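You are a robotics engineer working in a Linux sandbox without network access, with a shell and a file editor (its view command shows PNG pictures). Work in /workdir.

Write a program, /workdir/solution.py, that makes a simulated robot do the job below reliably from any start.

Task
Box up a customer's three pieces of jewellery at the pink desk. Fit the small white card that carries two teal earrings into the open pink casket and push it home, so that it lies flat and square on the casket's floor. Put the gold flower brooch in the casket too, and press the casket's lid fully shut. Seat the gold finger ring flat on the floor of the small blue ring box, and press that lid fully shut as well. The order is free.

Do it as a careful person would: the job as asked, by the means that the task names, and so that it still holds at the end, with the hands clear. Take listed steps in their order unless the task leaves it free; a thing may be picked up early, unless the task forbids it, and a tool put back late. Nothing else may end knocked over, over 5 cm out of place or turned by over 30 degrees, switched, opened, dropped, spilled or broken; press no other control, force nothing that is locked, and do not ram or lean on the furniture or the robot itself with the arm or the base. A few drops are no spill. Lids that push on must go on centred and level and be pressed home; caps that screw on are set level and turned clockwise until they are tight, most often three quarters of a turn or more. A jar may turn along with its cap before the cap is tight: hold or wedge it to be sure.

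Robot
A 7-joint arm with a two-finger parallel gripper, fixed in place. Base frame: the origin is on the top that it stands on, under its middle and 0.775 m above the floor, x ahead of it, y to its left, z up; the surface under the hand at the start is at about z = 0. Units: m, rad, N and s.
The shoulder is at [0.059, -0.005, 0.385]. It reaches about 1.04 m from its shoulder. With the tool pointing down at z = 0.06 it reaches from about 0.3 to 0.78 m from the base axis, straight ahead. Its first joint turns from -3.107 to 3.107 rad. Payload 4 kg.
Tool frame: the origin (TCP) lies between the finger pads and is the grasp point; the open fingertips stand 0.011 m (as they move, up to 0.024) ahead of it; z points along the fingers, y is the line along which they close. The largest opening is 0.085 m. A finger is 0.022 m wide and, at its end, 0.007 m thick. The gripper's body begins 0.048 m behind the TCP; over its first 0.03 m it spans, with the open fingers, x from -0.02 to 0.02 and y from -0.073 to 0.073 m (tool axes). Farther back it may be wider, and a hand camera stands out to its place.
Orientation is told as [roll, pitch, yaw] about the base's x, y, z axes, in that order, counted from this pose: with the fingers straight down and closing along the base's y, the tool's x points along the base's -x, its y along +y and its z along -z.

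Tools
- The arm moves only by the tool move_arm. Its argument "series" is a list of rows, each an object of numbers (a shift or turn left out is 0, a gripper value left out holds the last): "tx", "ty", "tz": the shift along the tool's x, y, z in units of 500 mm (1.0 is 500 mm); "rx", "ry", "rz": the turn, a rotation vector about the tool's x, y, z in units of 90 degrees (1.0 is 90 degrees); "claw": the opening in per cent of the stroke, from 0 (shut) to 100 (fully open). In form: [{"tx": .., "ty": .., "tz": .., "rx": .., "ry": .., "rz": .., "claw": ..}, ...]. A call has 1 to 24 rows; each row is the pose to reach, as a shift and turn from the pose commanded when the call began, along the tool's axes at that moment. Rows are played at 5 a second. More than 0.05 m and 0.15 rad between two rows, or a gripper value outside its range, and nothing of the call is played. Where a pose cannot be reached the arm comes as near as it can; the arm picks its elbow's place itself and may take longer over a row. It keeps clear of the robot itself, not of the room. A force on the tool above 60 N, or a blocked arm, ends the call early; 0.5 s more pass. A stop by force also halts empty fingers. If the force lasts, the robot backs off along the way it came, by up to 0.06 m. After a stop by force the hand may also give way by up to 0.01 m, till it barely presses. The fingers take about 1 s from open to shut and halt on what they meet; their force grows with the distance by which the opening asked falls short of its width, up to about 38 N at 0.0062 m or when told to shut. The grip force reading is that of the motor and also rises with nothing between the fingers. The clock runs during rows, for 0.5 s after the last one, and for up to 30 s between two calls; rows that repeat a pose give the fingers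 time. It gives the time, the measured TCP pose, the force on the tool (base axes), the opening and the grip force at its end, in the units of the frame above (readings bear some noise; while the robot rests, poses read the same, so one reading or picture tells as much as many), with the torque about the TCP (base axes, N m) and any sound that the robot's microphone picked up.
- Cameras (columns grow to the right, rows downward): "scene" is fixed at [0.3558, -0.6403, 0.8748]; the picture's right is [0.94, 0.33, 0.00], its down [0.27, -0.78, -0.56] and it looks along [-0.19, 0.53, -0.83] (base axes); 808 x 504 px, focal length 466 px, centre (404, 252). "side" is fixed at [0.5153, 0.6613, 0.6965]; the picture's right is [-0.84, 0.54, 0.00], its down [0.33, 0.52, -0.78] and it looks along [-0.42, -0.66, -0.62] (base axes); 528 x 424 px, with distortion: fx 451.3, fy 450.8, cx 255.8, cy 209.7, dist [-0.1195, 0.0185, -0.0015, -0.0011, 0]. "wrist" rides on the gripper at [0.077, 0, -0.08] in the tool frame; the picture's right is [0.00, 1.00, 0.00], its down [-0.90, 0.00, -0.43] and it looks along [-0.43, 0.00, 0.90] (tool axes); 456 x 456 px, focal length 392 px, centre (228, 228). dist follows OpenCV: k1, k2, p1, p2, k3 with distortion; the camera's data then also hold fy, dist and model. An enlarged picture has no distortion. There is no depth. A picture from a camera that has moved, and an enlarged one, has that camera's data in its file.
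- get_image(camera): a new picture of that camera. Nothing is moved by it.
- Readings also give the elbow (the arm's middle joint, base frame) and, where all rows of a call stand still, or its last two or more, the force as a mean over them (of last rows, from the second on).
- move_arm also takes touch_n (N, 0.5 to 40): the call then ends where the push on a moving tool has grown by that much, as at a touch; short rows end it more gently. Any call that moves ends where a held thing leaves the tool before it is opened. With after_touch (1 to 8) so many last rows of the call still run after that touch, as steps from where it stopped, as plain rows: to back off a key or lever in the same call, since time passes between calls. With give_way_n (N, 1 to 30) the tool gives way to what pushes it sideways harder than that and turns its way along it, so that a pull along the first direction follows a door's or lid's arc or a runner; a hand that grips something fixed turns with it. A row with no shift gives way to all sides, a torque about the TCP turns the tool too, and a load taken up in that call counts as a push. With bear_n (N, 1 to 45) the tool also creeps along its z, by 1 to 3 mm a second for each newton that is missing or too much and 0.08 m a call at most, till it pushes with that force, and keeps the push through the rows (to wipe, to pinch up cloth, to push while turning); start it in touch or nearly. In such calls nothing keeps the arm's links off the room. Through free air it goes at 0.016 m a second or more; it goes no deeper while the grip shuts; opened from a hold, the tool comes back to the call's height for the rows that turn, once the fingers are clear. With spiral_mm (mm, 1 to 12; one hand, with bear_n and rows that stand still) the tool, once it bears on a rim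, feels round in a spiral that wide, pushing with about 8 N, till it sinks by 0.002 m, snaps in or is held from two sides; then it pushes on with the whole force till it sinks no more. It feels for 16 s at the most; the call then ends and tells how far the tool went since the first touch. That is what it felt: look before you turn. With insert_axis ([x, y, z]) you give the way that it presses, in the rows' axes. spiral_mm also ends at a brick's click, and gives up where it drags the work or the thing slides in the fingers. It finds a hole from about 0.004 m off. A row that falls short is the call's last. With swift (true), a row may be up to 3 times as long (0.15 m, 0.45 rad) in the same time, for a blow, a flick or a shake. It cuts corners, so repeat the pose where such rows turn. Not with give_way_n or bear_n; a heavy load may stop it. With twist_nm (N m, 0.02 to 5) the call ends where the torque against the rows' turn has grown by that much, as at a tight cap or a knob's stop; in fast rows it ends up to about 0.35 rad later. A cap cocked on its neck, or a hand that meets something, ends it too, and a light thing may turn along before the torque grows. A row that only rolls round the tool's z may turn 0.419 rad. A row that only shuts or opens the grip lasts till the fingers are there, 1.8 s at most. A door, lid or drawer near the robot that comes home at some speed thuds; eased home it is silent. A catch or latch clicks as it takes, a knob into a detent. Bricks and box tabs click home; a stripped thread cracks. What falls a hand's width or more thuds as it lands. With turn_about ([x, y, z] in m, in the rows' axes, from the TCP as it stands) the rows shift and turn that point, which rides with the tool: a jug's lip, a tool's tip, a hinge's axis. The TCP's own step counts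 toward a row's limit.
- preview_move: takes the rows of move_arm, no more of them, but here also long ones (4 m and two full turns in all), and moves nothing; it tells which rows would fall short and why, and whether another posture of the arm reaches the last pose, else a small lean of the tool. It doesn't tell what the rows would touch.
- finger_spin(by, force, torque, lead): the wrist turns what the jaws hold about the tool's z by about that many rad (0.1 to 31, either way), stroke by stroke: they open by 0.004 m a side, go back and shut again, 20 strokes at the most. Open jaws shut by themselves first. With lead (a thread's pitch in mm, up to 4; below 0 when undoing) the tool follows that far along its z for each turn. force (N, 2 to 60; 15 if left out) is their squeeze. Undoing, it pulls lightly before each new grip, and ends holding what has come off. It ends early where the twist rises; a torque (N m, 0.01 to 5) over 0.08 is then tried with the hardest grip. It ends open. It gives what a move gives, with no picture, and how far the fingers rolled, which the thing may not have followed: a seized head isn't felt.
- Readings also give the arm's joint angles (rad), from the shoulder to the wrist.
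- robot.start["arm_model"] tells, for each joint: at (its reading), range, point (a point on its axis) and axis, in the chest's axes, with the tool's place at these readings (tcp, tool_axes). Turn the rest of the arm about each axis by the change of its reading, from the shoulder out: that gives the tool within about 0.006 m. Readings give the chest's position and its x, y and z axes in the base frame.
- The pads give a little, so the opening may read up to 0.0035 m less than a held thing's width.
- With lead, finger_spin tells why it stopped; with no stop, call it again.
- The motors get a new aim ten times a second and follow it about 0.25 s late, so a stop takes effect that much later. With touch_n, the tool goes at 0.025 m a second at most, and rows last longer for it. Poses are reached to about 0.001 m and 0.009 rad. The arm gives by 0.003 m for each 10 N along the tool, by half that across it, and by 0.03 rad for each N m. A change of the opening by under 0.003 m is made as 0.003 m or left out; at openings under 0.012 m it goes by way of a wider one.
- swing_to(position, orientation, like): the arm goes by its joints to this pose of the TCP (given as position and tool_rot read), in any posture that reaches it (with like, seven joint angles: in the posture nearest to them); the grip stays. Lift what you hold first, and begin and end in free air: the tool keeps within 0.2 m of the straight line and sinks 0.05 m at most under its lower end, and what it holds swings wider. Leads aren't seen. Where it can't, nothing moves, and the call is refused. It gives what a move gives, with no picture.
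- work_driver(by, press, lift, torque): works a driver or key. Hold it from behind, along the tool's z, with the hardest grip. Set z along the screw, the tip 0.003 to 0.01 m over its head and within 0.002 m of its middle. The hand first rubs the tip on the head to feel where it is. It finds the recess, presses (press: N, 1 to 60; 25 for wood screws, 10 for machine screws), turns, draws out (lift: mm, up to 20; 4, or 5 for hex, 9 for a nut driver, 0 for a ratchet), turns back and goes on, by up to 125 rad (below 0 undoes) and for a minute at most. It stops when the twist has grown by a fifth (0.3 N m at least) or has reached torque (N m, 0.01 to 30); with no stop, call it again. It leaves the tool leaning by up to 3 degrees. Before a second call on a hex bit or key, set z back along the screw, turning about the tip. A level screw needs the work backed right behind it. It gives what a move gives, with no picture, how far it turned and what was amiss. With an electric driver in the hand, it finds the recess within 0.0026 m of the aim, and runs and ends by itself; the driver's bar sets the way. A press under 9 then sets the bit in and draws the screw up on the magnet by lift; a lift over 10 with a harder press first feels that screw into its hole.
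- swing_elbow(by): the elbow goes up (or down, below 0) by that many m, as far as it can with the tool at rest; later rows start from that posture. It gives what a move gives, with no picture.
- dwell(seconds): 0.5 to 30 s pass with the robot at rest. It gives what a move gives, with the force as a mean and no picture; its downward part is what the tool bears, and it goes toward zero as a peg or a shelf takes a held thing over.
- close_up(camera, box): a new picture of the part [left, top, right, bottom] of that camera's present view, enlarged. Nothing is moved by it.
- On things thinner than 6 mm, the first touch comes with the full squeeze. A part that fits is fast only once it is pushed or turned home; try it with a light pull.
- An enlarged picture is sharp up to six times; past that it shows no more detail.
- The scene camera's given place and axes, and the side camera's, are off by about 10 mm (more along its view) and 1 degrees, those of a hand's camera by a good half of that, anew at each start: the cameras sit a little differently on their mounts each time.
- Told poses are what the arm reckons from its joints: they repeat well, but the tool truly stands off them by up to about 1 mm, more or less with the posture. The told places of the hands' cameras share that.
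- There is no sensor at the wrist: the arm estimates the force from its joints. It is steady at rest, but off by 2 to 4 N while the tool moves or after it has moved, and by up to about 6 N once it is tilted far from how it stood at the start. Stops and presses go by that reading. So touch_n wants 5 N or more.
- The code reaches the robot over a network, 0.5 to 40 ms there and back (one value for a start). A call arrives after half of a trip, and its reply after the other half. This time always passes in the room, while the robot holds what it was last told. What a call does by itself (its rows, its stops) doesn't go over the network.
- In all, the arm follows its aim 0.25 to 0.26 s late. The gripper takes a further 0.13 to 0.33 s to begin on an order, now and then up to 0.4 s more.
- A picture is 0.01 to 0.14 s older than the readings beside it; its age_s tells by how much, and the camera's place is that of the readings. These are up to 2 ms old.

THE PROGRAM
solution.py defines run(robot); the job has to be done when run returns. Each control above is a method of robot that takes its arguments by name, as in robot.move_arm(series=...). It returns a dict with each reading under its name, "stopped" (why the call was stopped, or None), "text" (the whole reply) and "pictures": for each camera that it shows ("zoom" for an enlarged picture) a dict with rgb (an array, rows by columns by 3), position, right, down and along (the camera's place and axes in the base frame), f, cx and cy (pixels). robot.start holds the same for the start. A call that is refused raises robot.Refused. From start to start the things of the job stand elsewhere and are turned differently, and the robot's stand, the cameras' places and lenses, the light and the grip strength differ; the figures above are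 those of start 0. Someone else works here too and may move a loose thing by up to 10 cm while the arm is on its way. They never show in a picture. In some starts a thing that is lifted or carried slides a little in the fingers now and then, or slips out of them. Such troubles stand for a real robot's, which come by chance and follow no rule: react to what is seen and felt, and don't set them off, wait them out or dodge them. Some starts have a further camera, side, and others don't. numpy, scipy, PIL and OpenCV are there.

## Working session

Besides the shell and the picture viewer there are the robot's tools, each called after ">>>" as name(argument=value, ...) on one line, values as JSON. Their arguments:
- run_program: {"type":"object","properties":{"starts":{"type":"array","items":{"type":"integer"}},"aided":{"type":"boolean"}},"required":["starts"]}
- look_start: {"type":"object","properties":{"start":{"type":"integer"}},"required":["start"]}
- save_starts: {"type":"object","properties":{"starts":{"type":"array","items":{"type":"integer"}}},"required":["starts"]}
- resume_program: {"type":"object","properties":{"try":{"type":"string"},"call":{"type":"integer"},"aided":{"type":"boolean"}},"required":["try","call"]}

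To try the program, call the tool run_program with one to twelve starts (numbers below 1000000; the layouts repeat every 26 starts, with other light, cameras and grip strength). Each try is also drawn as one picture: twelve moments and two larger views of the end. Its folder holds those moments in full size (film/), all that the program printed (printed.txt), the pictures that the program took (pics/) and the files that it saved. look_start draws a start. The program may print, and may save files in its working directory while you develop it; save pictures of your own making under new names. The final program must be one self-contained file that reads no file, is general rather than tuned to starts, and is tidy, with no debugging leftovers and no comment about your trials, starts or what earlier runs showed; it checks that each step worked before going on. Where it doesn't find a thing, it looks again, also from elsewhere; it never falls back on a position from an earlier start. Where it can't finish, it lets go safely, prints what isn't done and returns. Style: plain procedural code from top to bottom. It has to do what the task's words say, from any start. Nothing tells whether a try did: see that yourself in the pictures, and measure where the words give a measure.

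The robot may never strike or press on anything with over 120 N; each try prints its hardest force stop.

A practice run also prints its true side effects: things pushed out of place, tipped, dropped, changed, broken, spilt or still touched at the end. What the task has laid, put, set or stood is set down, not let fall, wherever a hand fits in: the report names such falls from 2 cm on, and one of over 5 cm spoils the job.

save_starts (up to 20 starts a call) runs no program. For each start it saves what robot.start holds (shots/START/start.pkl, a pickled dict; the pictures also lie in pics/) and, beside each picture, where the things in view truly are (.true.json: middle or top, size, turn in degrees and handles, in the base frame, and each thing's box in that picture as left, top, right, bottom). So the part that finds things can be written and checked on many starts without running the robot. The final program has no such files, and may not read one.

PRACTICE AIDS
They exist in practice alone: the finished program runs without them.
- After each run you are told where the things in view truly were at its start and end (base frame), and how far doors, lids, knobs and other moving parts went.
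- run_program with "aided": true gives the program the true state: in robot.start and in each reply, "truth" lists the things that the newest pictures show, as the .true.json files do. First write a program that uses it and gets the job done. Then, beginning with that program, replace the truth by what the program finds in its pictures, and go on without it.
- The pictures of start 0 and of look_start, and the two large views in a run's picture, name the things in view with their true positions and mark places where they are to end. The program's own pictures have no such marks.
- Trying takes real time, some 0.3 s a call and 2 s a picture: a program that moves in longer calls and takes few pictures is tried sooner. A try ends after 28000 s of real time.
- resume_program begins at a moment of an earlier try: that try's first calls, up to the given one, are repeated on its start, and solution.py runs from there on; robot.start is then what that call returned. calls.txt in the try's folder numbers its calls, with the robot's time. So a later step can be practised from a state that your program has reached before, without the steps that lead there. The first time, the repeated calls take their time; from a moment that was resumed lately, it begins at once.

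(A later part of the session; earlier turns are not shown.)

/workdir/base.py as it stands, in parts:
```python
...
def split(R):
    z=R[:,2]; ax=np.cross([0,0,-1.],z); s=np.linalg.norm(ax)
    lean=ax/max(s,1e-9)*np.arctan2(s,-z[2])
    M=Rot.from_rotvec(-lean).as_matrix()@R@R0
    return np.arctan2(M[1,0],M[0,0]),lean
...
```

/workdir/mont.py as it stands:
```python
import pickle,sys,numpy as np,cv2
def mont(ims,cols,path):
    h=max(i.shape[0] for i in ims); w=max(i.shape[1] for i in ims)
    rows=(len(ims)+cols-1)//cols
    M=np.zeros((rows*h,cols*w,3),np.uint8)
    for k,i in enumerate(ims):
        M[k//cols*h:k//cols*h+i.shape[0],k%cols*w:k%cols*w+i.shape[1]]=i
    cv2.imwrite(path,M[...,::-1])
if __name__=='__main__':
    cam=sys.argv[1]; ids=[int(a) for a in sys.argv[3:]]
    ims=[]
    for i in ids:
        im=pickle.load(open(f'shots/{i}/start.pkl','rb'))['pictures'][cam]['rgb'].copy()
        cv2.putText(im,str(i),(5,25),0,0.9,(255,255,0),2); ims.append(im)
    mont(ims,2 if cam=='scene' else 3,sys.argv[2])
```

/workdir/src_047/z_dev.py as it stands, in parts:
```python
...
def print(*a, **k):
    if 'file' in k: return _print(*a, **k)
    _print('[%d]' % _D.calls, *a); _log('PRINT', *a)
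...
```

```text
truly, at the start (base frame, m): drop earring card middle [0.222, -0.284, 0.005], turned 123.0 degrees; pink trinket casket top [0.283, -0.099, 0.024], turned -45.0 degrees; flower brooch middle [0.255, 0.035, 0.005], turned -34.0 degrees; pink trinket casket lid middle [0.327, -0.055, 0.078], turned to 100.0 degrees (shut 0.0, open 100.0); finger ring middle [0.358, -0.161, 0.003], turned -154.0 degrees; blue ring box top [0.403, -0.191, 0.012], turned -135.0 degrees; blue ring box lid middle [0.431, -0.219, 0.043], turned to 100.0 degrees (shut 0.0, open 100.0); owl picture tile middle [0.509, -0.306, 0.14], turned -138.0 degrees; cash register seven key middle [0.53, -0.403, 0.155], slid to -0.0 (shut 0.0, open 0.003); church picture tile middle [0.431, -0.384, 0.14], turned -133.0 degrees; cash register four key middle [0.5, -0.433, 0.142], slid to -0.0 (shut 0.0, open 0.003); cash register eight key middle [0.559, -0.433, 0.155], slid to -0.0 (shut 0.0, open 0.003); rose picture tile middle [0.586, -0.229, 0.14], turned -127.0 degrees; cash register five key middle [0.529, -0.462, 0.142], slid to -0.0 (shut 0.0, open 0.003); lace box lid middle [0.492, -0.306, 0.082], turned -133.0 degrees; cash register one key middle [0.47, -0.463, 0.129], slid to -0.0 (shut 0.0, open 0.003)
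truly, at the end (base frame, m): drop earring card middle [0.291, -0.108, 0.029], turned 135.0 degrees; pink trinket casket top [0.283, -0.099, 0.024], turned -45.0 degrees; flower brooch middle [0.262, -0.074, 0.029], turned 158.0 degrees; pink trinket casket lid middle [0.283, -0.099, 0.057], turned to -0.0 degrees (shut 0.0, open 100.0); finger ring middle [0.403, -0.19, 0.015], turned -136.0 degrees; blue ring box top [0.403, -0.191, 0.012], turned -135.0 degrees; blue ring box lid middle [0.403, -0.191, 0.033], turned to -0.0 degrees (shut 0.0, open 100.0); trinket casket middle [0.283, -0.099, 0.02], turned -45.0 degrees; card terminal ok key middle [0.389, -0.031, 0.02], slid to -0.0 (shut 0.0, open 0.003); ring box middle [0.403, -0.191, 0.01], turned -135.0 degrees; card terminal middle [0.442, -0.046, 0.021], turned -127.0 degrees; marker cap middle [0.497, 0.114, 0.164], turned -135.0 degrees; owl picture tile middle [0.509, -0.306, 0.14], turned -138.0 degrees; size marker middle [0.411, 0.05, 0.009], turned -85.0 degrees; hand gel cap middle [0.569, -0.11, 0.097], turned -135.0 degrees; church picture tile middle [0.431, -0.384, 0.14], turned -133.0 degrees
truly, parts that move: pink trinket casket lid turns from 0 (shut) to 100 (open) degrees: 100 at the start, -0 to 100 on the way, -0 at the end; blue ring box lid turns from 0 (shut) to 100 (open) degrees: 100 at the start, -0 to 100 on the way, -0 at the end; cash register seven key slides from 0 (shut) to 3 (open) mm: -0 at the start, -0 to -0 on the way, -0 at the end; cash register four key slides from 0 (shut) to 3 (open) mm: -0 at the start, -0 to -0 on the way, -0 at the end; cash register eight key slides from 0 (shut) to 3 (open) mm: -0 at the start, -0 to -0 on the way, -0 at the end; cash register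 five key slides from 0 (shut) to 3 (open) mm: -0 at the start, -0 to -0 on the way, -0 at the end; cash register one key slides from 0 (shut) to 3 (open) mm: -0 at the start, -0 to -0 on the way, -0 at the end; card terminal ok key slides from 0 (shut) to 3 (open) mm: -0 at the start, -0 to -0 on the way, -0 at the end
All three pieces are packed and both lids are shut.

start 410: the program ran to its end; ended at 270 s after 188 calls; force stops 0; side effects: none; picture: runs/047_start410/film.png
truly, at the start (base frame, m): drop earring card middle [0.345, -0.523, 0.005], turned -126.0 degrees; pink trinket casket top [0.283, -0.099, 0.024], turned -45.0 degrees; flower brooch middle [0.22, 0.172, 0.005], turned -145.0 degrees; pink trinket casket lid middle [0.327, -0.055, 0.078], turned to 100.0 degrees (shut 0.0, open 100.0); finger ring middle [0.288, -0.209, 0.003], turned -122.0 degrees; blue ring box top [0.403, -0.191, 0.012], turned -135.0 degrees; blue ring box lid middle [0.431, -0.219, 0.043], turned to 100.0 degrees (shut 0.0, open 100.0); owl picture tile middle [0.509, -0.306, 0.14], turned -138.0 degrees; church picture tile middle [0.431, -0.384, 0.14], turned -133.0 degrees; cash register seven key middle [0.53, -0.403, 0.155], slid to -0.0 (shut 0.0, open 0.003); rose picture tile middle [0.586, -0.229, 0.14], turned -127.0 degrees; cash register four key middle [0.5, -0.433, 0.142], slid to -0.0 (shut 0.0, open 0.003); cash register eight key middle [0.559, -0.433, 0.155], slid to -0.0 (shut 0.0, open 0.003); lace box lid middle [0.492, -0.306, 0.082], turned -133.0 degrees; cash register five key middle [0.529, -0.462, 0.142], slid to -0.0 (shut 0.0, open 0.003); cash register one key middle [0.47, -0.463, 0.129], slid to -0.0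 (shut 0.0, open 0.003)
truly, at the end (base frame, m): drop earring card middle [0.289, -0.106, 0.029], turned 134.0 degrees; pink trinket casket top [0.28, -0.096, 0.024], turned -45.0 degrees; flower brooch middle [0.253, -0.073, 0.029], turned 86.0 degrees; pink trinket casket lid middle [0.279, -0.096, 0.057], turned to -0.0 degrees (shut 0.0, open 100.0); finger ring middle [0.402, -0.193, 0.015], turned -94.0 degrees; blue ring box top [0.402, -0.192, 0.012], turned -135.0 degrees; blue ring box lid middle [0.402, -0.191, 0.033], turned to -0.0 degrees (shut 0.0, open 100.0); trinket casket middle [0.28, -0.096, 0.02], turned -45.0 degrees; card terminal ok key middle [0.389, -0.031, 0.02], slid to -0.0 (shut 0.0, open 0.003); ring box middle [0.402, -0.192, 0.01], turned -135.0 degrees; card terminal middle [0.442, -0.046, 0.021], turned -127.0 degrees; marker cap middle [0.497, 0.114, 0.164], turned -135.0 degrees; size marker middle [0.411, 0.05, 0.009], turned -85.0 degrees; owl picture tile middle [0.509, -0.306, 0.14], turned -138.0 degrees; hand gel cap middle [0.569, -0.11, 0.097], turned -135.0 degrees; size marker middle [0.455, 0.026, 0.009], turned -115.0 degrees
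truly, parts that move: pink trinket casket lid turns from 0 (shut) to 100 (open) degrees: 100 at the start, -0 to 100 on the way, -0 at the end; blue ring box lid turns from 0 (shut) to 100 (open) degrees: 100 at the start, -0 to 100 on the way, -0 at the end; cash register seven key slides from 0 (shut) to 3 (open) mm: -0 at the start, -0 to -0 on the way, -0 at the end; cash register four key slides from 0 (shut) to 3 (open) mm: -0 at the start, -0 to -0 on the way, -0 at the end; cash register eight key slides from 0 (shut) to 3 (open) mm: -0 at the start, -0 to -0 on the way, -0 at the end; cash register five key slides from 0 (shut) to 3 (open) mm: -0 at the start, -0 to -0 on the way, -0 at the end; cash register one key slides from 0 (shut) to 3 (open) mm: -0 at the start, -0 to -0 on the way, -0 at the end; card terminal ok key slides from 0 (shut) to 3 (open) mm: -0 at the start, -0 to -0 on the way, -0 at the end
All three pieces are packed and both lids are shut.

start 411: the program ran to its end; ended at 381 s after 266 calls; force stops 0; side effects: none; picture: runs/047_start411/film.png
truly, at the start (base frame, m): drop earring card middle [0.199, -0.361, 0.005], turned -147.0 degrees; pink trinket casket top [0.283, -0.099, 0.024], turned -45.0 degrees; flower brooch middle [0.288, 0.219, 0.005], turned -67.0 degrees; pink trinket casket lid middle [0.327, -0.055, 0.078], turned to 100.0 degrees (shut 0.0, open 100.0); finger ring middle [0.313, -0.269, 0.003], turned -165.0 degrees; blue ring box top [0.403, -0.191, 0.012], turned -135.0 degrees; blue ring box lid middle [0.431, -0.219, 0.043], turned to 100.0 degrees (shut 0.0, open 100.0); marker cap middle [0.497, 0.114, 0.164], turned -135.0 degrees; pompom pen middle [0.508, 0.153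, 0.103], turned -135.0 degrees; marker pen middle [0.497, 0.114, 0.087], turned -135.0 degrees; pencil middle [0.527, 0.124, 0.079], turned -135.0 degrees; wire bead necklace middle [0.643, -0.03, 0.163], turned 155.0 degrees; pen pot middle [0.506, 0.134, 0.055], turned -135.0 degrees; wire bead necklace middle [0.7, -0.026, 0.181], turned 65.0 degrees; wire bead necklace middle [0.709, -0.006, 0.181], turned 65.0 degrees; lattice basket middle [0.424, 0.194, 0.061], turned -135.0 degrees
truly, at the end (base frame, m): drop earring card middle [0.291, -0.104, 0.029], turned 137.0 degrees; pink trinket casket top [0.282, -0.099, 0.024], turned -45.0 degrees; flower brooch middle [0.252, -0.078, 0.029], turned -112.0 degrees; pink trinket casket lid middle [0.282, -0.099, 0.057], turned to -0.0 degrees (shut 0.0, open 100.0); finger ring middle [0.403, -0.191, 0.015], turned -135.0 degrees; blue ring box top [0.403, -0.191, 0.012], turned -135.0 degrees; blue ring box lid middle [0.403, -0.191, 0.033], turned to -0.0 degrees (shut 0.0, open 100.0); trinket casket middle [0.282, -0.099, 0.02], turned -45.0 degrees; card terminal ok key middle [0.389, -0.031, 0.02], slid to -0.0 (shut 0.0, open 0.003); ring box middle [0.403, -0.191, 0.01], turned -135.0 degrees; card terminal middle [0.442, -0.046, 0.021], turned -127.0 degrees; marker cap middle [0.497, 0.114, 0.164], turned -135.0 degrees; size marker middle [0.411, 0.05, 0.009], turned -85.0 degrees; owl picture tile middle [0.509, -0.306, 0.14], turned -138.0 degrees; hand gel cap middle [0.569, -0.11, 0.097], turned -135.0 degrees; size marker middle [0.455, 0.026, 0.009], turned -115.0 degrees
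truly, parts that move: pink trinket casket lid turns from 0 (shut) to 100 (open) degrees: 100 at the start, -0 to 100 on the way, -0 at the end; blue ring box lid turns from 0 (shut) to 100 (open) degrees: 100 at the start, -0 to 100 on the way, -0 at the end; card terminal ok key slides from 0 (shut) to 3 (open) mm: -0 at the start, -0 to -0 on the way, -0 at the end; cash register seven key slides from 0 (shut) to 3 (open) mm: -0 at the start, -0 to -0 on the way, -0 at the end; cash register four key slides from 0 (shut) to 3 (open) mm: -0 at the start, -0 to -0 on the way, -0 at the end; cash register eight key slides from 0 (shut) to 3 (open) mm: -0 at the start, -0 to -0 on the way, -0 at the end; pink desk middle drawer slides from 0 (shut) to 220 (open) mm: 0 at the start, 0 to 0 on the way, 0 at the end; cash register item key slides from 0 (shut) to 3 (open) mm: -0 at the start, -0 to -0 on the way, -0 at the end
pack: the card slipped out of the fingers
pack: the card slipped out of the fingers
pack: the fingers met something over the card
pack: the card does not lie well in the casket
All three pieces are packed and both lids are shut.
```

View /workdir/runs/047_start407/film.png

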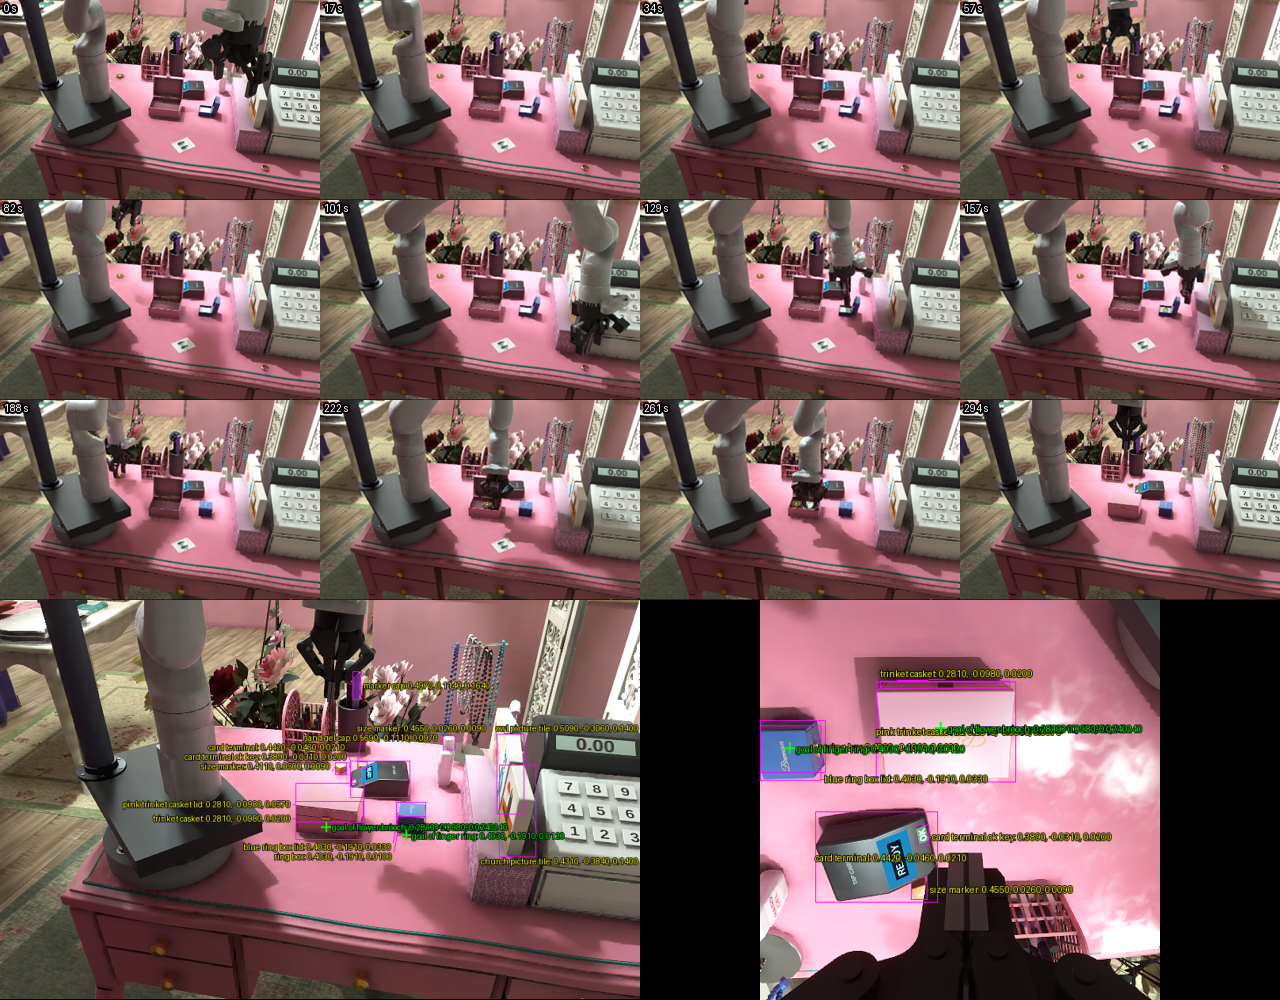

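```bash
cd /workdir; ls runs/047_start407 runs/047_start407/pics | tr '\n' ' '; echo; cat sv.py; cut -c1-150 runs/047_start406/calls.txt | sed -n 60,200p
```

```text
runs/047_start407: calls.txt film film.png pics printed.txt solution.py  runs/047_start407/pics: 000_scene.json 000_scene.png 000_side.json 000_side.png 000_wrist.json 000_wrist.png 005_wrist.json 005_wrist.png 007_wrist.json 007_wrist.png 009_wrist.json 009_wrist.png 014_wrist.json 014_wrist.png 016_wrist.json 016_wrist.png 019_wrist.json 019_wrist.png 024_wrist.json 024_wrist.png 026_wrist.json 026_wrist.png 031_wrist.json 031_wrist.png 035_wrist.json 035_wrist.png 040_wrist.json 040_wrist.png 042_wrist.json 042_wrist.png 046_wrist.json 046_wrist.png 050_wrist.json 050_wrist.png 051_zoom.json 051_zoom.png 054_wrist.json 054_wrist.png 055_zoom.json 055_zoom.png 059_wrist.json 059_wrist.png 060_zoom.json 060_zoom.png 066_wrist.json 066_wrist.png 067_zoom.json 067_zoom.png 073_wrist.json 073_wrist.png 074_zoom.json 074_zoom.png 084_zoom.json 084_zoom.png 100_wrist.json 100_wrist.png 101_zoom.json 101_zoom.png 111_zoom.json 111_zoom.png 112_zoom.json 112_zoom.png 121_zoom.json 121_zoom.png 140_zoom.json 140_zoom.png 155_zoom.json 155_zoom.png 163_zoom.json 163_zoom.png 164_zoom.json 164_zoom.png 170_zoom.json 170_zoom.png 171_zoom.json 171_zoom.png 178_zoom.json 178_zoom.png 179_zoom.json 179_zoom.png 187_zoom.json 187_zoom.png 201_wrist.json 201_wrist.png 202_zoom.json 202_zoom.png 214_zoom.json 214_zoom.png 215_zoom.json 215_zoom.png 222_zoom.json 222_zoom.png 
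import sys,pickle,numpy as np,cv2,glob
from mont import mont
# sv.py cols size run:call ...
cols,size=int(sys.argv[1]),int(sys.argv[2]); ims=[]
for a in sys.argv[3:]:
    r,cs=a.split(':'); d=sorted(glob.glob('runs/'+r+'*'))[0]
    for c in cs.split(','):
        im=cv2.resize(np.asarray(pickle.load(open(d+'/v%03d.pkl'%int(c),'rb'))['pic']['rgb']),(size,size),interpolation=cv2.INTER_AREA)
        cv2.putText(im,r+':'+c,(4,16),0,0.5,(255,255,0),1); ims.append(im)
mont(ims,cols,'v/a.png')
60 88.0 s preview_move
61 90.7 s move_arm
62 93.0 s move_arm
63 94.3 s move_arm
64 94.3 s close_up
65 94.3 s preview_move
66 95.0 s move_arm
67 95.0 s close_up
68 95.8 s move_arm
69 98.7 s move_arm
70 101.2 s move_arm
71 101.9 s move_arm
72 103.4 s move_arm
73 104.7 s move_arm
74 106.0 s move_arm
75 108.5 s move_arm
76 109.9 s move_arm
77 112.4 s move_arm
78 112.4 s get_image
79 112.4 s close_up
80 115.5 s move_arm
81 115.5 s get_image
82 115.6 s close_up
83 116.3 s preview_move
84 117.3 s move_arm
85 119.6 s move_arm
86 119.6 s close_up
87 120.3 s move_arm
88 123.2 s move_arm
89 126.3 s move_arm
90 127.0 s move_arm
91 128.3 s move_arm
92 129.6 s move_arm
93 129.6 s preview_move
94 131.0 s move_arm
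95 131.7 s move_arm
96 134.2 s move_arm
97 135.5 s move_arm
98 136.4 s move_arm
99 136.4 s get_image
100 136.4 s close_up
101 137.1 s move_arm
102 139.0 s move_arm
103 140.5 s move_arm
104 141.6 s dwell
105 142.9 s move_arm
106 145.4 s move_arm
107 147.3 s move_arm
108 150.8 s move_arm
109 152.2 s move_arm
110 157.5 s move_arm
111 158.6 s dwell
112 160.2 s move_arm
113 161.2 s dwell
114 162.3 s move_arm
115 164.7 s move_arm
116 166.2 s move_arm
117 168.7 s move_arm
118 168.7 s get_image
119 168.7 s close_up
120 169.6 s move_arm
121 171.9 s move_arm
122 172.6 s move_arm
123 172.6 s get_image
124 172.7 s close_up
125 173.2 s preview_move
126 175.1 s move_arm
127 177.4 s move_arm
128 178.7 s move_arm
129 178.7 s close_up
130 179.4 s move_arm
131 182.3 s move_arm
132 184.9 s move_arm
133 185.6 s move_arm
134 186.9 s move_arm
135 188.2 s move_arm
136 188.3 s preview_move
137 189.8 s move_arm
138 192.4 s move_arm
139 193.7 s move_arm
140 194.8 s move_arm
141 194.8 s get_image
142 194.8 s close_up
143 194.9 s get_image
144 195.7 s move_arm
145 197.4 s move_arm
146 199.1 s move_arm
147 200.4 s move_arm
148 201.1 s move_arm
149 201.1 s get_image
150 201.2 s close_up
151 204.4 s move_arm
152 205.1 s move_arm
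153 205.1 s get_image
154 205.2 s close_up
155 205.3 s preview_move
156 209.4 s move_arm
157 210.7 s move_arm
158 211.8 s dwell
159 212.7 s move_arm
160 214.2 s move_arm
161 214.2 s get_image
162 214.3 s close_up
163 215.1 s move_arm
164 215.1 s get_image
165 215.2 s close_up
166 217.2 s move_arm
167 219.0 s swing_elbow
168 219.7 s move_arm
169 220.4 s move_arm
170 220.4 s get_image
171 220.4 s close_up
172 222.0 s move_arm
173 222.0 s get_image
174 222.1 s close_up
175 225.2 s move_arm
176 226.7 s swing_elbow
177 226.7 s get_image
178 226.8 s close_up
179 228.7 s move_arm
180 228.7 s get_image
181 230.4 s move_arm
182 231.5 s move_arm
183 231.5 s get_image
184 232.3 s move_arm
185 235.0 s move_arm
186 235.0 s get_image
187 235.2 s preview_move
188 237.1 s move_arm
189 239.0 s move_arm
190 239.0 s close_up
191 239.7 s move_arm
192 242.8 s move_arm
193 247.1 s move_arm
194 248.6 s move_arm
195 249.3 s move_arm
196 251.4 s move_arm
197 252.1 s move_arm
198 254.0 s move_arm
199 255.1 s move_arm
200 256.4 s move_arm
```

```bash
cd /workdir && cat > pv.py <<'E'
import sys,numpy as np,cv2,glob
from mont import mont
# pv.py cols size run_start:from-to[:kind]
cols,size=int(sys.argv[1]),int(sys.argv[2]); ims=[]
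for a in sys.argv[3:]:
    r,cs,*k=a.split(':'); lo,hi=map(int,cs.split('-'))
    for f in sorted(glob.glob('runs/'+r+'/pics/*.png')):
        n=f.split('/')[-1][:-4]
        if lo<=int(n[:3])<=hi and (not k or k[0] in n):
            im=cv2.resize(cv2.imread(f)[...,::-1],(size,size),interpolation=cv2.INTER_AREA).copy()
            cv2.putText(im,r[-3:]+':'+n,(4,16),0,0.5,(255,255,0),1); ims.append(im)
mont(ims,cols,'v/a.png'); print(len(ims))
E
python3 pv.py 6 250 047_start407:100-140; cp v/a.png v/b.png; ls runs/047_start406/pics | grep png | tr '\n' ' '; python3 pv.py 6 250 047_start406:70-260:zoom
```

```text
6
000_scene.png 000_side.png 000_wrist.png 008_wrist.png 010_wrist.png 015_wrist.png 017_wrist.png 019_wrist.png 022_wrist.png 024_wrist.png 028_wrist.png 030_wrist.png 035_wrist.png 037_wrist.png 039_wrist.png 042_wrist.png 043_zoom.png 046_wrist.png 047_zoom.png 053_wrist.png 054_zoom.png 061_wrist.png 062_zoom.png 070_wrist.png 071_zoom.png 077_zoom.png 080_zoom.png 094_wrist.png 095_zoom.png 098_wrist.png 099_zoom.png 103_zoom.png 118_wrist.png 119_zoom.png 141_wrist.png 142_zoom.png 146_wrist.png 147_zoom.png 153_zoom.png 167_wrist.png 168_zoom.png 169_wrist.png 175_wrist.png 176_zoom.png 180_wrist.png 181_zoom.png 188_wrist.png 189_zoom.png 191_wrist.png 192_zoom.png 198_wrist.png 199_zoom.png 201_wrist.png 202_zoom.png 205_wrist.png 206_zoom.png 209_wrist.png 212_wrist.png 215_wrist.png 219_zoom.png 233_wrist.png 234_zoom.png 239_zoom.png 253_wrist.png 254_zoom.png 264_zoom.png 265_zoom.png 276_zoom.png 281_zoom.png 295_zoom.png 308_zoom.png 315_zoom.png 316_zoom.png 322_zoom.png 323_zoom.png 330_zoom.png 331_zoom.png 338_zoom.png 339_wrist.png 342_wrist.png 343_zoom.png 346_wrist.png 347_zoom.png 351_wrist.png 352_zoom.png 356_zoom.png 370_wrist.png 371_zoom.png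 382_zoom.png 383_zoom.png 391_zoom.png 22
```

View /workdir/v/b.png

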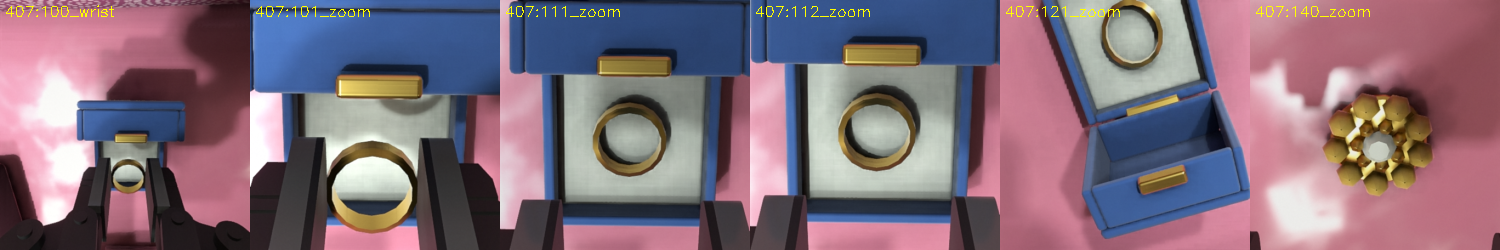

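View /workdir/v/a.png

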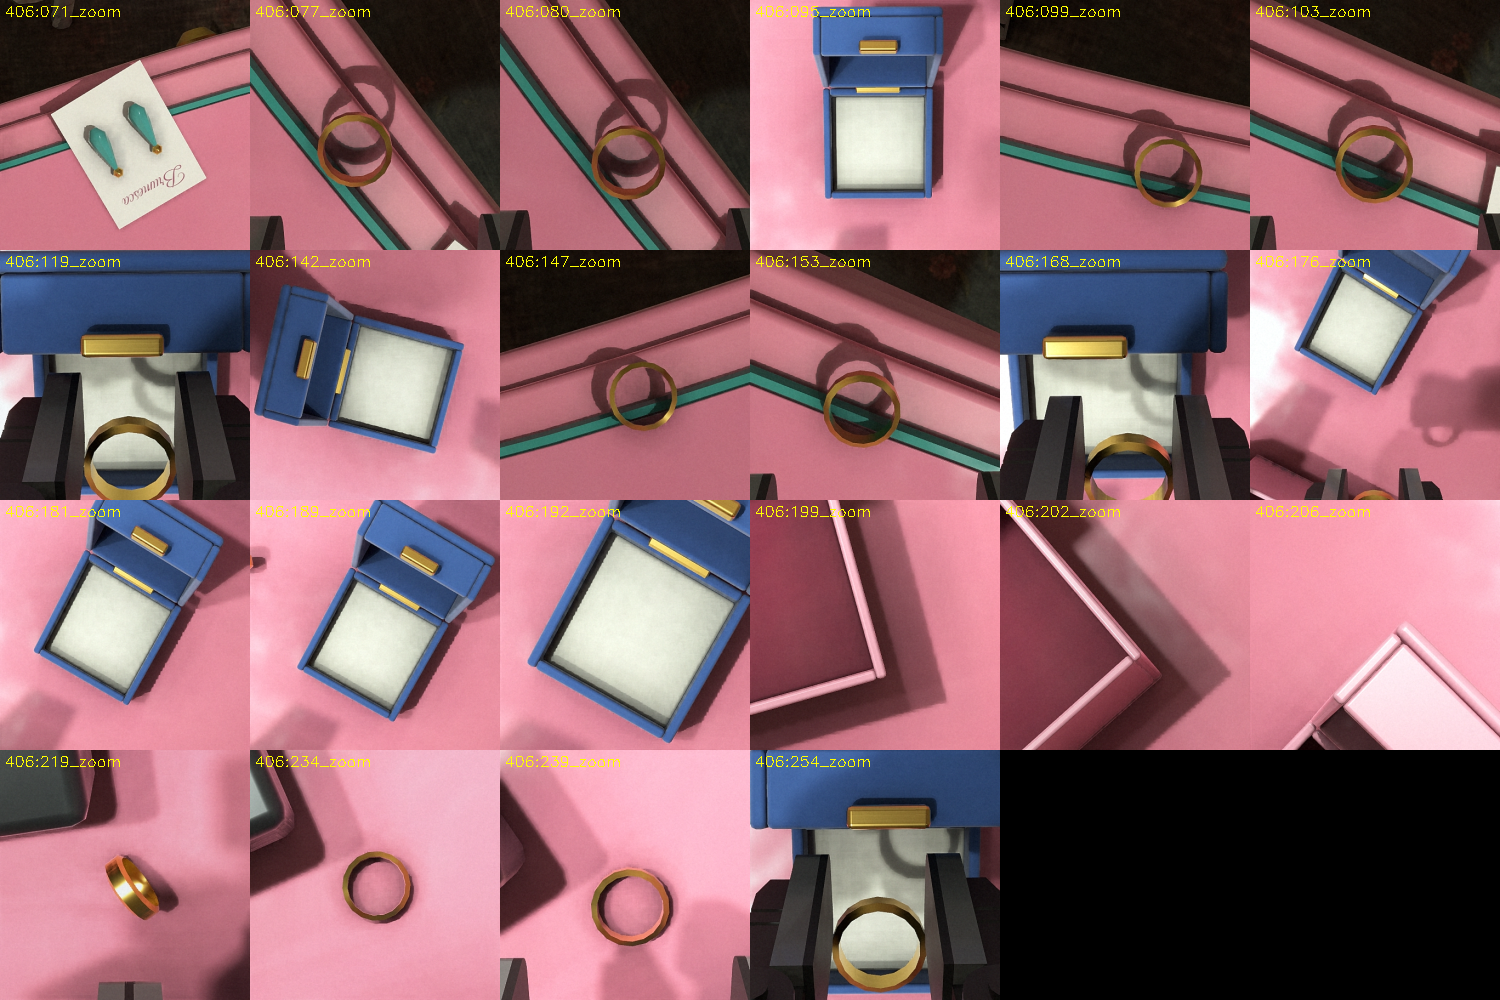

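```bash
cd /workdir
./build.sh dev && cat src/z_dev.py
```

```text
# ======================= dev logging =======================
import pickle, time as _time
np.set_printoptions(precision=4, suppress=True, linewidth=200)
_D = Record(n=0, truth={}, t=0, calls=0, job=None, t0=_time.time(), log=open('log.txt', 'w'))
_N = {'ring': 'finger ring', 'brooch': 'flower brooch', 'card': 'drop earring card', 'casket': 'pink trinket casket', 'ring box': 'blue ring box'}
def _log(*a):
    print('%3d %5.1f' % (_D.calls, _D.t), *a, file=_D.log, flush=True)
_print = print
def print(*a, **k):
    if 'file' in k: return _print(*a, **k)
    _print('[%d]' % _D.calls, *a); _log('PRINT', *a)
def _true(name):
    t = _D.truth.get(_N[name])
    if t: 
        c = t.get('centre', t.get('top')); return np.array([c[0], c[1], np.radians(t['yaw'] + 90)]), c[2], t.get('tilt')
def _err(name, pose):
    t = _true(name)
    return '' if t is None or pose is None else 'err %s z%.3f' % (np.r_[(pose - t[0])[:2] * 1000, np.degrees(wrap(pose[2] - t[0][2]))].round(1), t[1])
class _Robot:
    def __init__(self, r): self.r = r; self.start = r.start; self.Refused = r.Refused
    def __getattr__(self, k):
        def f(**kw):
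            rep = getattr(self.r, k)(**kw); _D.calls += 1; _D.t = rep.get('time', _D.t)
            for t in rep.get('truth') or []: _D.truth[t['name']] = t
            if k in ('get_image', 'close_up'):
                j = _D.job; pic = dict(list(rep['pictures'].values())[0])
                pickle.dump(dict(pic=pic, kind=k, truth=rep.get('truth'), **{a: getattr(j, a, None) for a in ('fix', 'tcp', 'tool', 'opening', 'poses', 'lids', 'last_seen', 'cast')}, held=j.held and vars(j.held), blocks=hand_blocks(j)), open('v%03d.pkl' % _D.calls, 'wb'))
            elif k == 'preview_move':
                _log('  preview', rep['text'][:150].replace('\n', ' '))
            else:
                _log('   ', k[:4], len(kw.get('series', [])), {a: b for a, b in kw.items() if a != 'series'} or '', np.array(rep['position']), 'w', rep['gripper_width'], 'F', np.array(rep['ft_force']).round(1), 'q', np.array(rep['joint angles']).round(2), (rep['stopped'] or '')[:70], rep.get('sound', ''))
            return rep
        return f
def _wrap(name, after):
    f = globals()[name]
    def g(*a, **k):
        r = f(*a, **k); after(r, *a, **k); return r
    g.__name__ = name; globals()[name] = g
def _enter(name):
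    f = globals()[name]
    def g(job, *a, **k):
        _D.job = job; _log('>>', name, *[x for x in a if isinstance(x, str)]); return f(job, *a, **k)
    g.__name__ = name; globals()[name] = g
def _scan(r, view, name, centre, reach, base=0.0, cell=0.002):
    if cell < 0.002: _log('  scan', name, 'score %.2f' % r[0][0], r[0][1], _err(name, r[0][1]))
_wrap('scan', _scan)
_wrap('fit_edges', lambda r, view, name, pose, *a, **k: _log('  edges', name, 'crisp %.2f' % r[1], 'moved', np.r_[(r[0] - pose)[:2] * 1000, np.degrees(r[0][2] - pose[2])].round(1), _err(name, r[0])))
_wrap('calibrate', lambda r, *a: _log('  fix', r))
def _choose(r, job, tools, routes, costs, shape, without=None):
    import sys
    if sys._getframe(2).f_code.co_name in ('placing_costs', 'way_out', 'tightness'): return
    if r[1] is None: return _log('  choose none')
    T = tools[r[1]]; q = posture(routes[r[1], -1], T)
    _log('  choose %.2f own %.2f' % (r[0], costs[r[1]]), 'crowd', crowding(job, routes[r[1]], T[None], shape, without=without).round(2), 'head %.0f pitch %.0f roll %.0f' % tuple(np.degrees([np.arctan2(T[1, 1], T[0, 1]) + np.pi / 2, np.arctan2(T[2, 0], -T[2, 2]), np.arcsin(-T[2, 1])])), 'r %.3f az %.0f tw %.0f' % (q[0], np.degrees(q[1]), np.degrees(q[3])))
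_wrap('choose', _choose)
for _n in ('survey', 'find', 'recover', 'lay_flat', 'sight_askew', 'pick', 'place', 'lies_well', 'nudge_brooch', 'shove', 'drag', 'make_room', 'unwind', 'shut', 'back_off', 'put_back', 'withdraw'): _enter(_n)
def _held(r, job):
    b, p = held_pose(job); t = _true('ring')
    _log('  held ring offset', job.held.offset, 'true rel', t and (relative(t[0], p) * 1000).round(1), t and round(t[1] - b, 4))
_wrap('refresh_held_ring', _held)
_wrap('way_out', lambda r, *a: _log('  way_out', r))
_wrap('drag', lambda r, job, name, shift, *a, **k: _log('  dragged', shift, 'now', job.last_seen[name][1], 'true', _true(name), 'box', _true(PIECES[name].box)))
_run = run
def run(robot):
    for t in robot.start.get('truth') or []: _D.truth[t['name']] = t
    try: _run(_Robot(robot))
    finally:
        j = _D.job
        pickle.dump({a: getattr(j, a, None) for a in ('carved', 'desk', 'heights', 'poses', 'last_seen', 'fix', 'cast')}, open('map.pkl', 'wb'))
        import resource; _log('real %.0fs' % (_time.time() - _D.t0), 'MB', resource.getrusage(0).ru_maxrss // 1024, 'cast', j.cast)
def _askew(r, job, name):
    s, a = np.linalg.eigh(np.cov(r[:, :2].T)); _log('  askew', len(r), 'middle', r.mean(0), 'sd', np.sqrt(s), 'minor', a[:, 0], 'true', _true(name))
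_wrap('sight_askew', _askew)
_wrap('tightness', lambda r, *a: _log('  tightness %.2f' % r))
def _way(r, job, tcp, tool):
    if job.held: _log('  way', *[tool_pose(p)[0].round(3) for p in r])
_wrap('way_to', _way)
```

>>> run_program(starts=[406,411], aided=true)

```text
start 406: the program ran to its end; ended at 334 s after 252 calls; force stops 0; side effects: none; picture: runs/048_start406/film.png
truly, at the start (base frame, m): drop earring card middle [0.224, -0.378, 0.005], turned -30.0 degrees; pink trinket casket top [0.283, -0.099, 0.024], turned -45.0 degrees; flower brooch middle [0.255, 0.313, 0.005], turned 164.0 degrees; pink trinket casket lid middle [0.327, -0.055, 0.078], turned to 100.0 degrees (shut 0.0, open 100.0); finger ring middle [0.262, -0.442, 0.003], turned 42.0 degrees; blue ring box top [0.403, -0.191, 0.012], turned -135.0 degrees; blue ring box lid middle [0.431, -0.219, 0.043], turned to 100.0 degrees (shut 0.0, open 100.0); wire bead necklace middle [0.643, -0.03, 0.163], turned 155.0 degrees; wire bead necklace middle [0.676, -0.077, 0.172], turned -115.0 degrees; wire bead necklace middle [0.667, -0.097, 0.163], turned -115.0 degrees; wire bead necklace middle [0.7, -0.026, 0.181], turned 65.0 degrees; wire bead necklace middle [0.709, -0.006, 0.181], turned 65.0 degrees; hand gel cap middle [0.569, -0.111, 0.097], turned -135.0 degrees; marker cap middle [0.497, 0.114, 0.164], turned -135.0 degrees; wire bead necklace middle [0.733, -0.073, 0.172], turned -25.0 degrees; rose picture tile middle [0.586, -0.229, 0.14], turned -127.0 degrees
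truly, at the end (base frame, m): drop earring card middle [0.291, -0.108, 0.029], turned -46.0 degrees; pink trinket casket top [0.283, -0.099, 0.024], turned -45.0 degrees; flower brooch middle [0.259, -0.073, 0.029], turned 67.0 degrees; pink trinket casket lid middle [0.283, -0.099, 0.057], turned to -0.0 degrees (shut 0.0, open 100.0); finger ring middle [0.403, -0.192, 0.015], turned -75.0 degrees; blue ring box top [0.404, -0.191, 0.012], turned -135.0 degrees; blue ring box lid middle [0.404, -0.191, 0.033], turned to -0.0 degrees (shut 0.0, open 100.0); trinket casket middle [0.283, -0.099, 0.02], turned -45.0 degrees; card terminal ok key middle [0.389, -0.031, 0.02], slid to -0.0 (shut 0.0, open 0.003); ring box middle [0.404, -0.191, 0.01], turned -135.0 degrees; card terminal middle [0.442, -0.046, 0.021], turned -127.0 degrees; owl picture tile middle [0.509, -0.306, 0.14], turned -138.0 degrees; marker cap middle [0.497, 0.114, 0.164], turned -135.0 degrees; size marker middle [0.411, 0.05, 0.009], turned -85.0 degrees; hand gel cap middle [0.569, -0.111, 0.097], turned -135.0 degrees; church picture tile middle [0.431, -0.384, 0.14], turned -133.0 degrees
truly, parts that move: pink trinket casket lid turns from 0 (shut) to 100 (open) degrees: 100 at the start, -0 to 100 on the way, -0 at the end; blue ring box lid turns from 0 (shut) to 100 (open) degrees: 100 at the start, -0 to 100 on the way, -0 at the end; card terminal ok key slides from 0 (shut) to 3 (open) mm: -0 at the start, -0 to -0 on the way, -0 at the end; cash register seven key slides from 0 (shut) to 3 (open) mm: -0 at the start, -0 to -0 on the way, -0 at the end; cash register four key slides from 0 (shut) to 3 (open) mm: -0 at the start, -0 to -0 on the way, -0 at the end; cash register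 eight key slides from 0 (shut) to 3 (open) mm: -0 at the start, -0 to -0 on the way, -0 at the end; cash register one key slides from 0 (shut) to 3 (open) mm: -0 at the start, -0 to -0 on the way, -0 at the end; cash register two key slides from 0 (shut) to 3 (open) mm: -0 at the start, -0 to -0 on the way, -0 at the end
[73] pack: the fingers closed to 0 mm, which is not the ring
[97] pack: the fingers closed to 0 mm, which is not the ring
[252] All three pieces are packed and both lids are shut.

start 411: the program ran to its end; ended at 270 s after 190 calls; force stops 0; side effects: none; picture: runs/048_start411/film.png
truly, at the start (base frame, m): drop earring card middle [0.199, -0.361, 0.005], turned -147.0 degrees; pink trinket casket top [0.283, -0.099, 0.024], turned -45.0 degrees; flower brooch middle [0.288, 0.219, 0.005], turned -67.0 degrees; pink trinket casket lid middle [0.327, -0.055, 0.078], turned to 100.0 degrees (shut 0.0, open 100.0); finger ring middle [0.313, -0.269, 0.003], turned -165.0 degrees; blue ring box top [0.403, -0.191, 0.012], turned -135.0 degrees; blue ring box lid middle [0.431, -0.219, 0.043], turned to 100.0 degrees (shut 0.0, open 100.0); marker cap middle [0.497, 0.114, 0.164], turned -135.0 degrees; pompom pen middle [0.508, 0.153, 0.103], turned -135.0 degrees; marker pen middle [0.497, 0.114, 0.087], turned -135.0 degrees; pencil middle [0.527, 0.124, 0.079], turned -135.0 degrees; wire bead necklace middle [0.643, -0.03, 0.163], turned 155.0 degrees; pen pot middle [0.506, 0.134, 0.055], turned -135.0 degrees; wire bead necklace middle [0.7, -0.026, 0.181], turned 65.0 degrees; wire bead necklace middle [0.709, -0.006, 0.181], turned 65.0 degrees; lattice basket middle [0.424, 0.194, 0.061], turned -135.0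 degrees
truly, at the end (base frame, m): drop earring card middle [0.291, -0.106, 0.029], turned 135.0 degrees; pink trinket casket top [0.283, -0.099, 0.024], turned -45.0 degrees; flower brooch middle [0.257, -0.076, 0.029], turned -112.0 degrees; pink trinket casket lid middle [0.283, -0.099, 0.057], turned to -0.0 degrees (shut 0.0, open 100.0); finger ring middle [0.403, -0.191, 0.015], turned -136.0 degrees; blue ring box top [0.403, -0.191, 0.012], turned -135.0 degrees; blue ring box lid middle [0.402, -0.19, 0.033], turned to -0.0 degrees (shut 0.0, open 100.0); trinket casket middle [0.283, -0.099, 0.02], turned -45.0 degrees; card terminal ok key middle [0.389, -0.031, 0.02], slid to -0.0 (shut 0.0, open 0.003); ring box middle [0.403, -0.191, 0.01], turned -135.0 degrees; card terminal middle [0.442, -0.046, 0.021], turned -127.0 degrees; marker cap middle [0.497, 0.114, 0.164], turned -135.0 degrees; owl picture tile middle [0.509, -0.306, 0.14], turned -138.0 degrees; size marker middle [0.411, 0.05, 0.009], turned -85.0 degrees; hand gel cap middle [0.569, -0.11, 0.097], turned -135.0 degrees; size marker middle [0.455, 0.026, 0.009], turned -115.0 degrees
truly, parts that move: pink trinket casket lid turns from 0 (shut) to 100 (open) degrees: 100 at the start, -0 to 100 on the way, -0 at the end; blue ring box lid turns from 0 (shut) to 100 (open) degrees: 100 at the start, -0 to 100 on the way, -0 at the end; card terminal ok key slides from 0 (shut) to 3 (open) mm: -0 at the start, -0 to -0 on the way, -0 at the end; cash register seven key slides from 0 (shut) to 3 (open) mm: -0 at the start, -0 to -0 on the way, -0 at the end; cash register four key slides from 0 (shut) to 3 (open) mm: -0 at the start, -0 to -0 on the way, -0 at the end; cash register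 eight key slides from 0 (shut) to 3 (open) mm: -0 at the start, -0 to -0 on the way, -0 at the end; pink desk middle drawer slides from 0 (shut) to 220 (open) mm: 0 at the start, 0 to 0 on the way, 0 at the end; cash register item key slides from 0 (shut) to 3 (open) mm: -0 at the start, -0 to -0 on the way, -0 at the end
[190] All three pieces are packed and both lids are shut.
```

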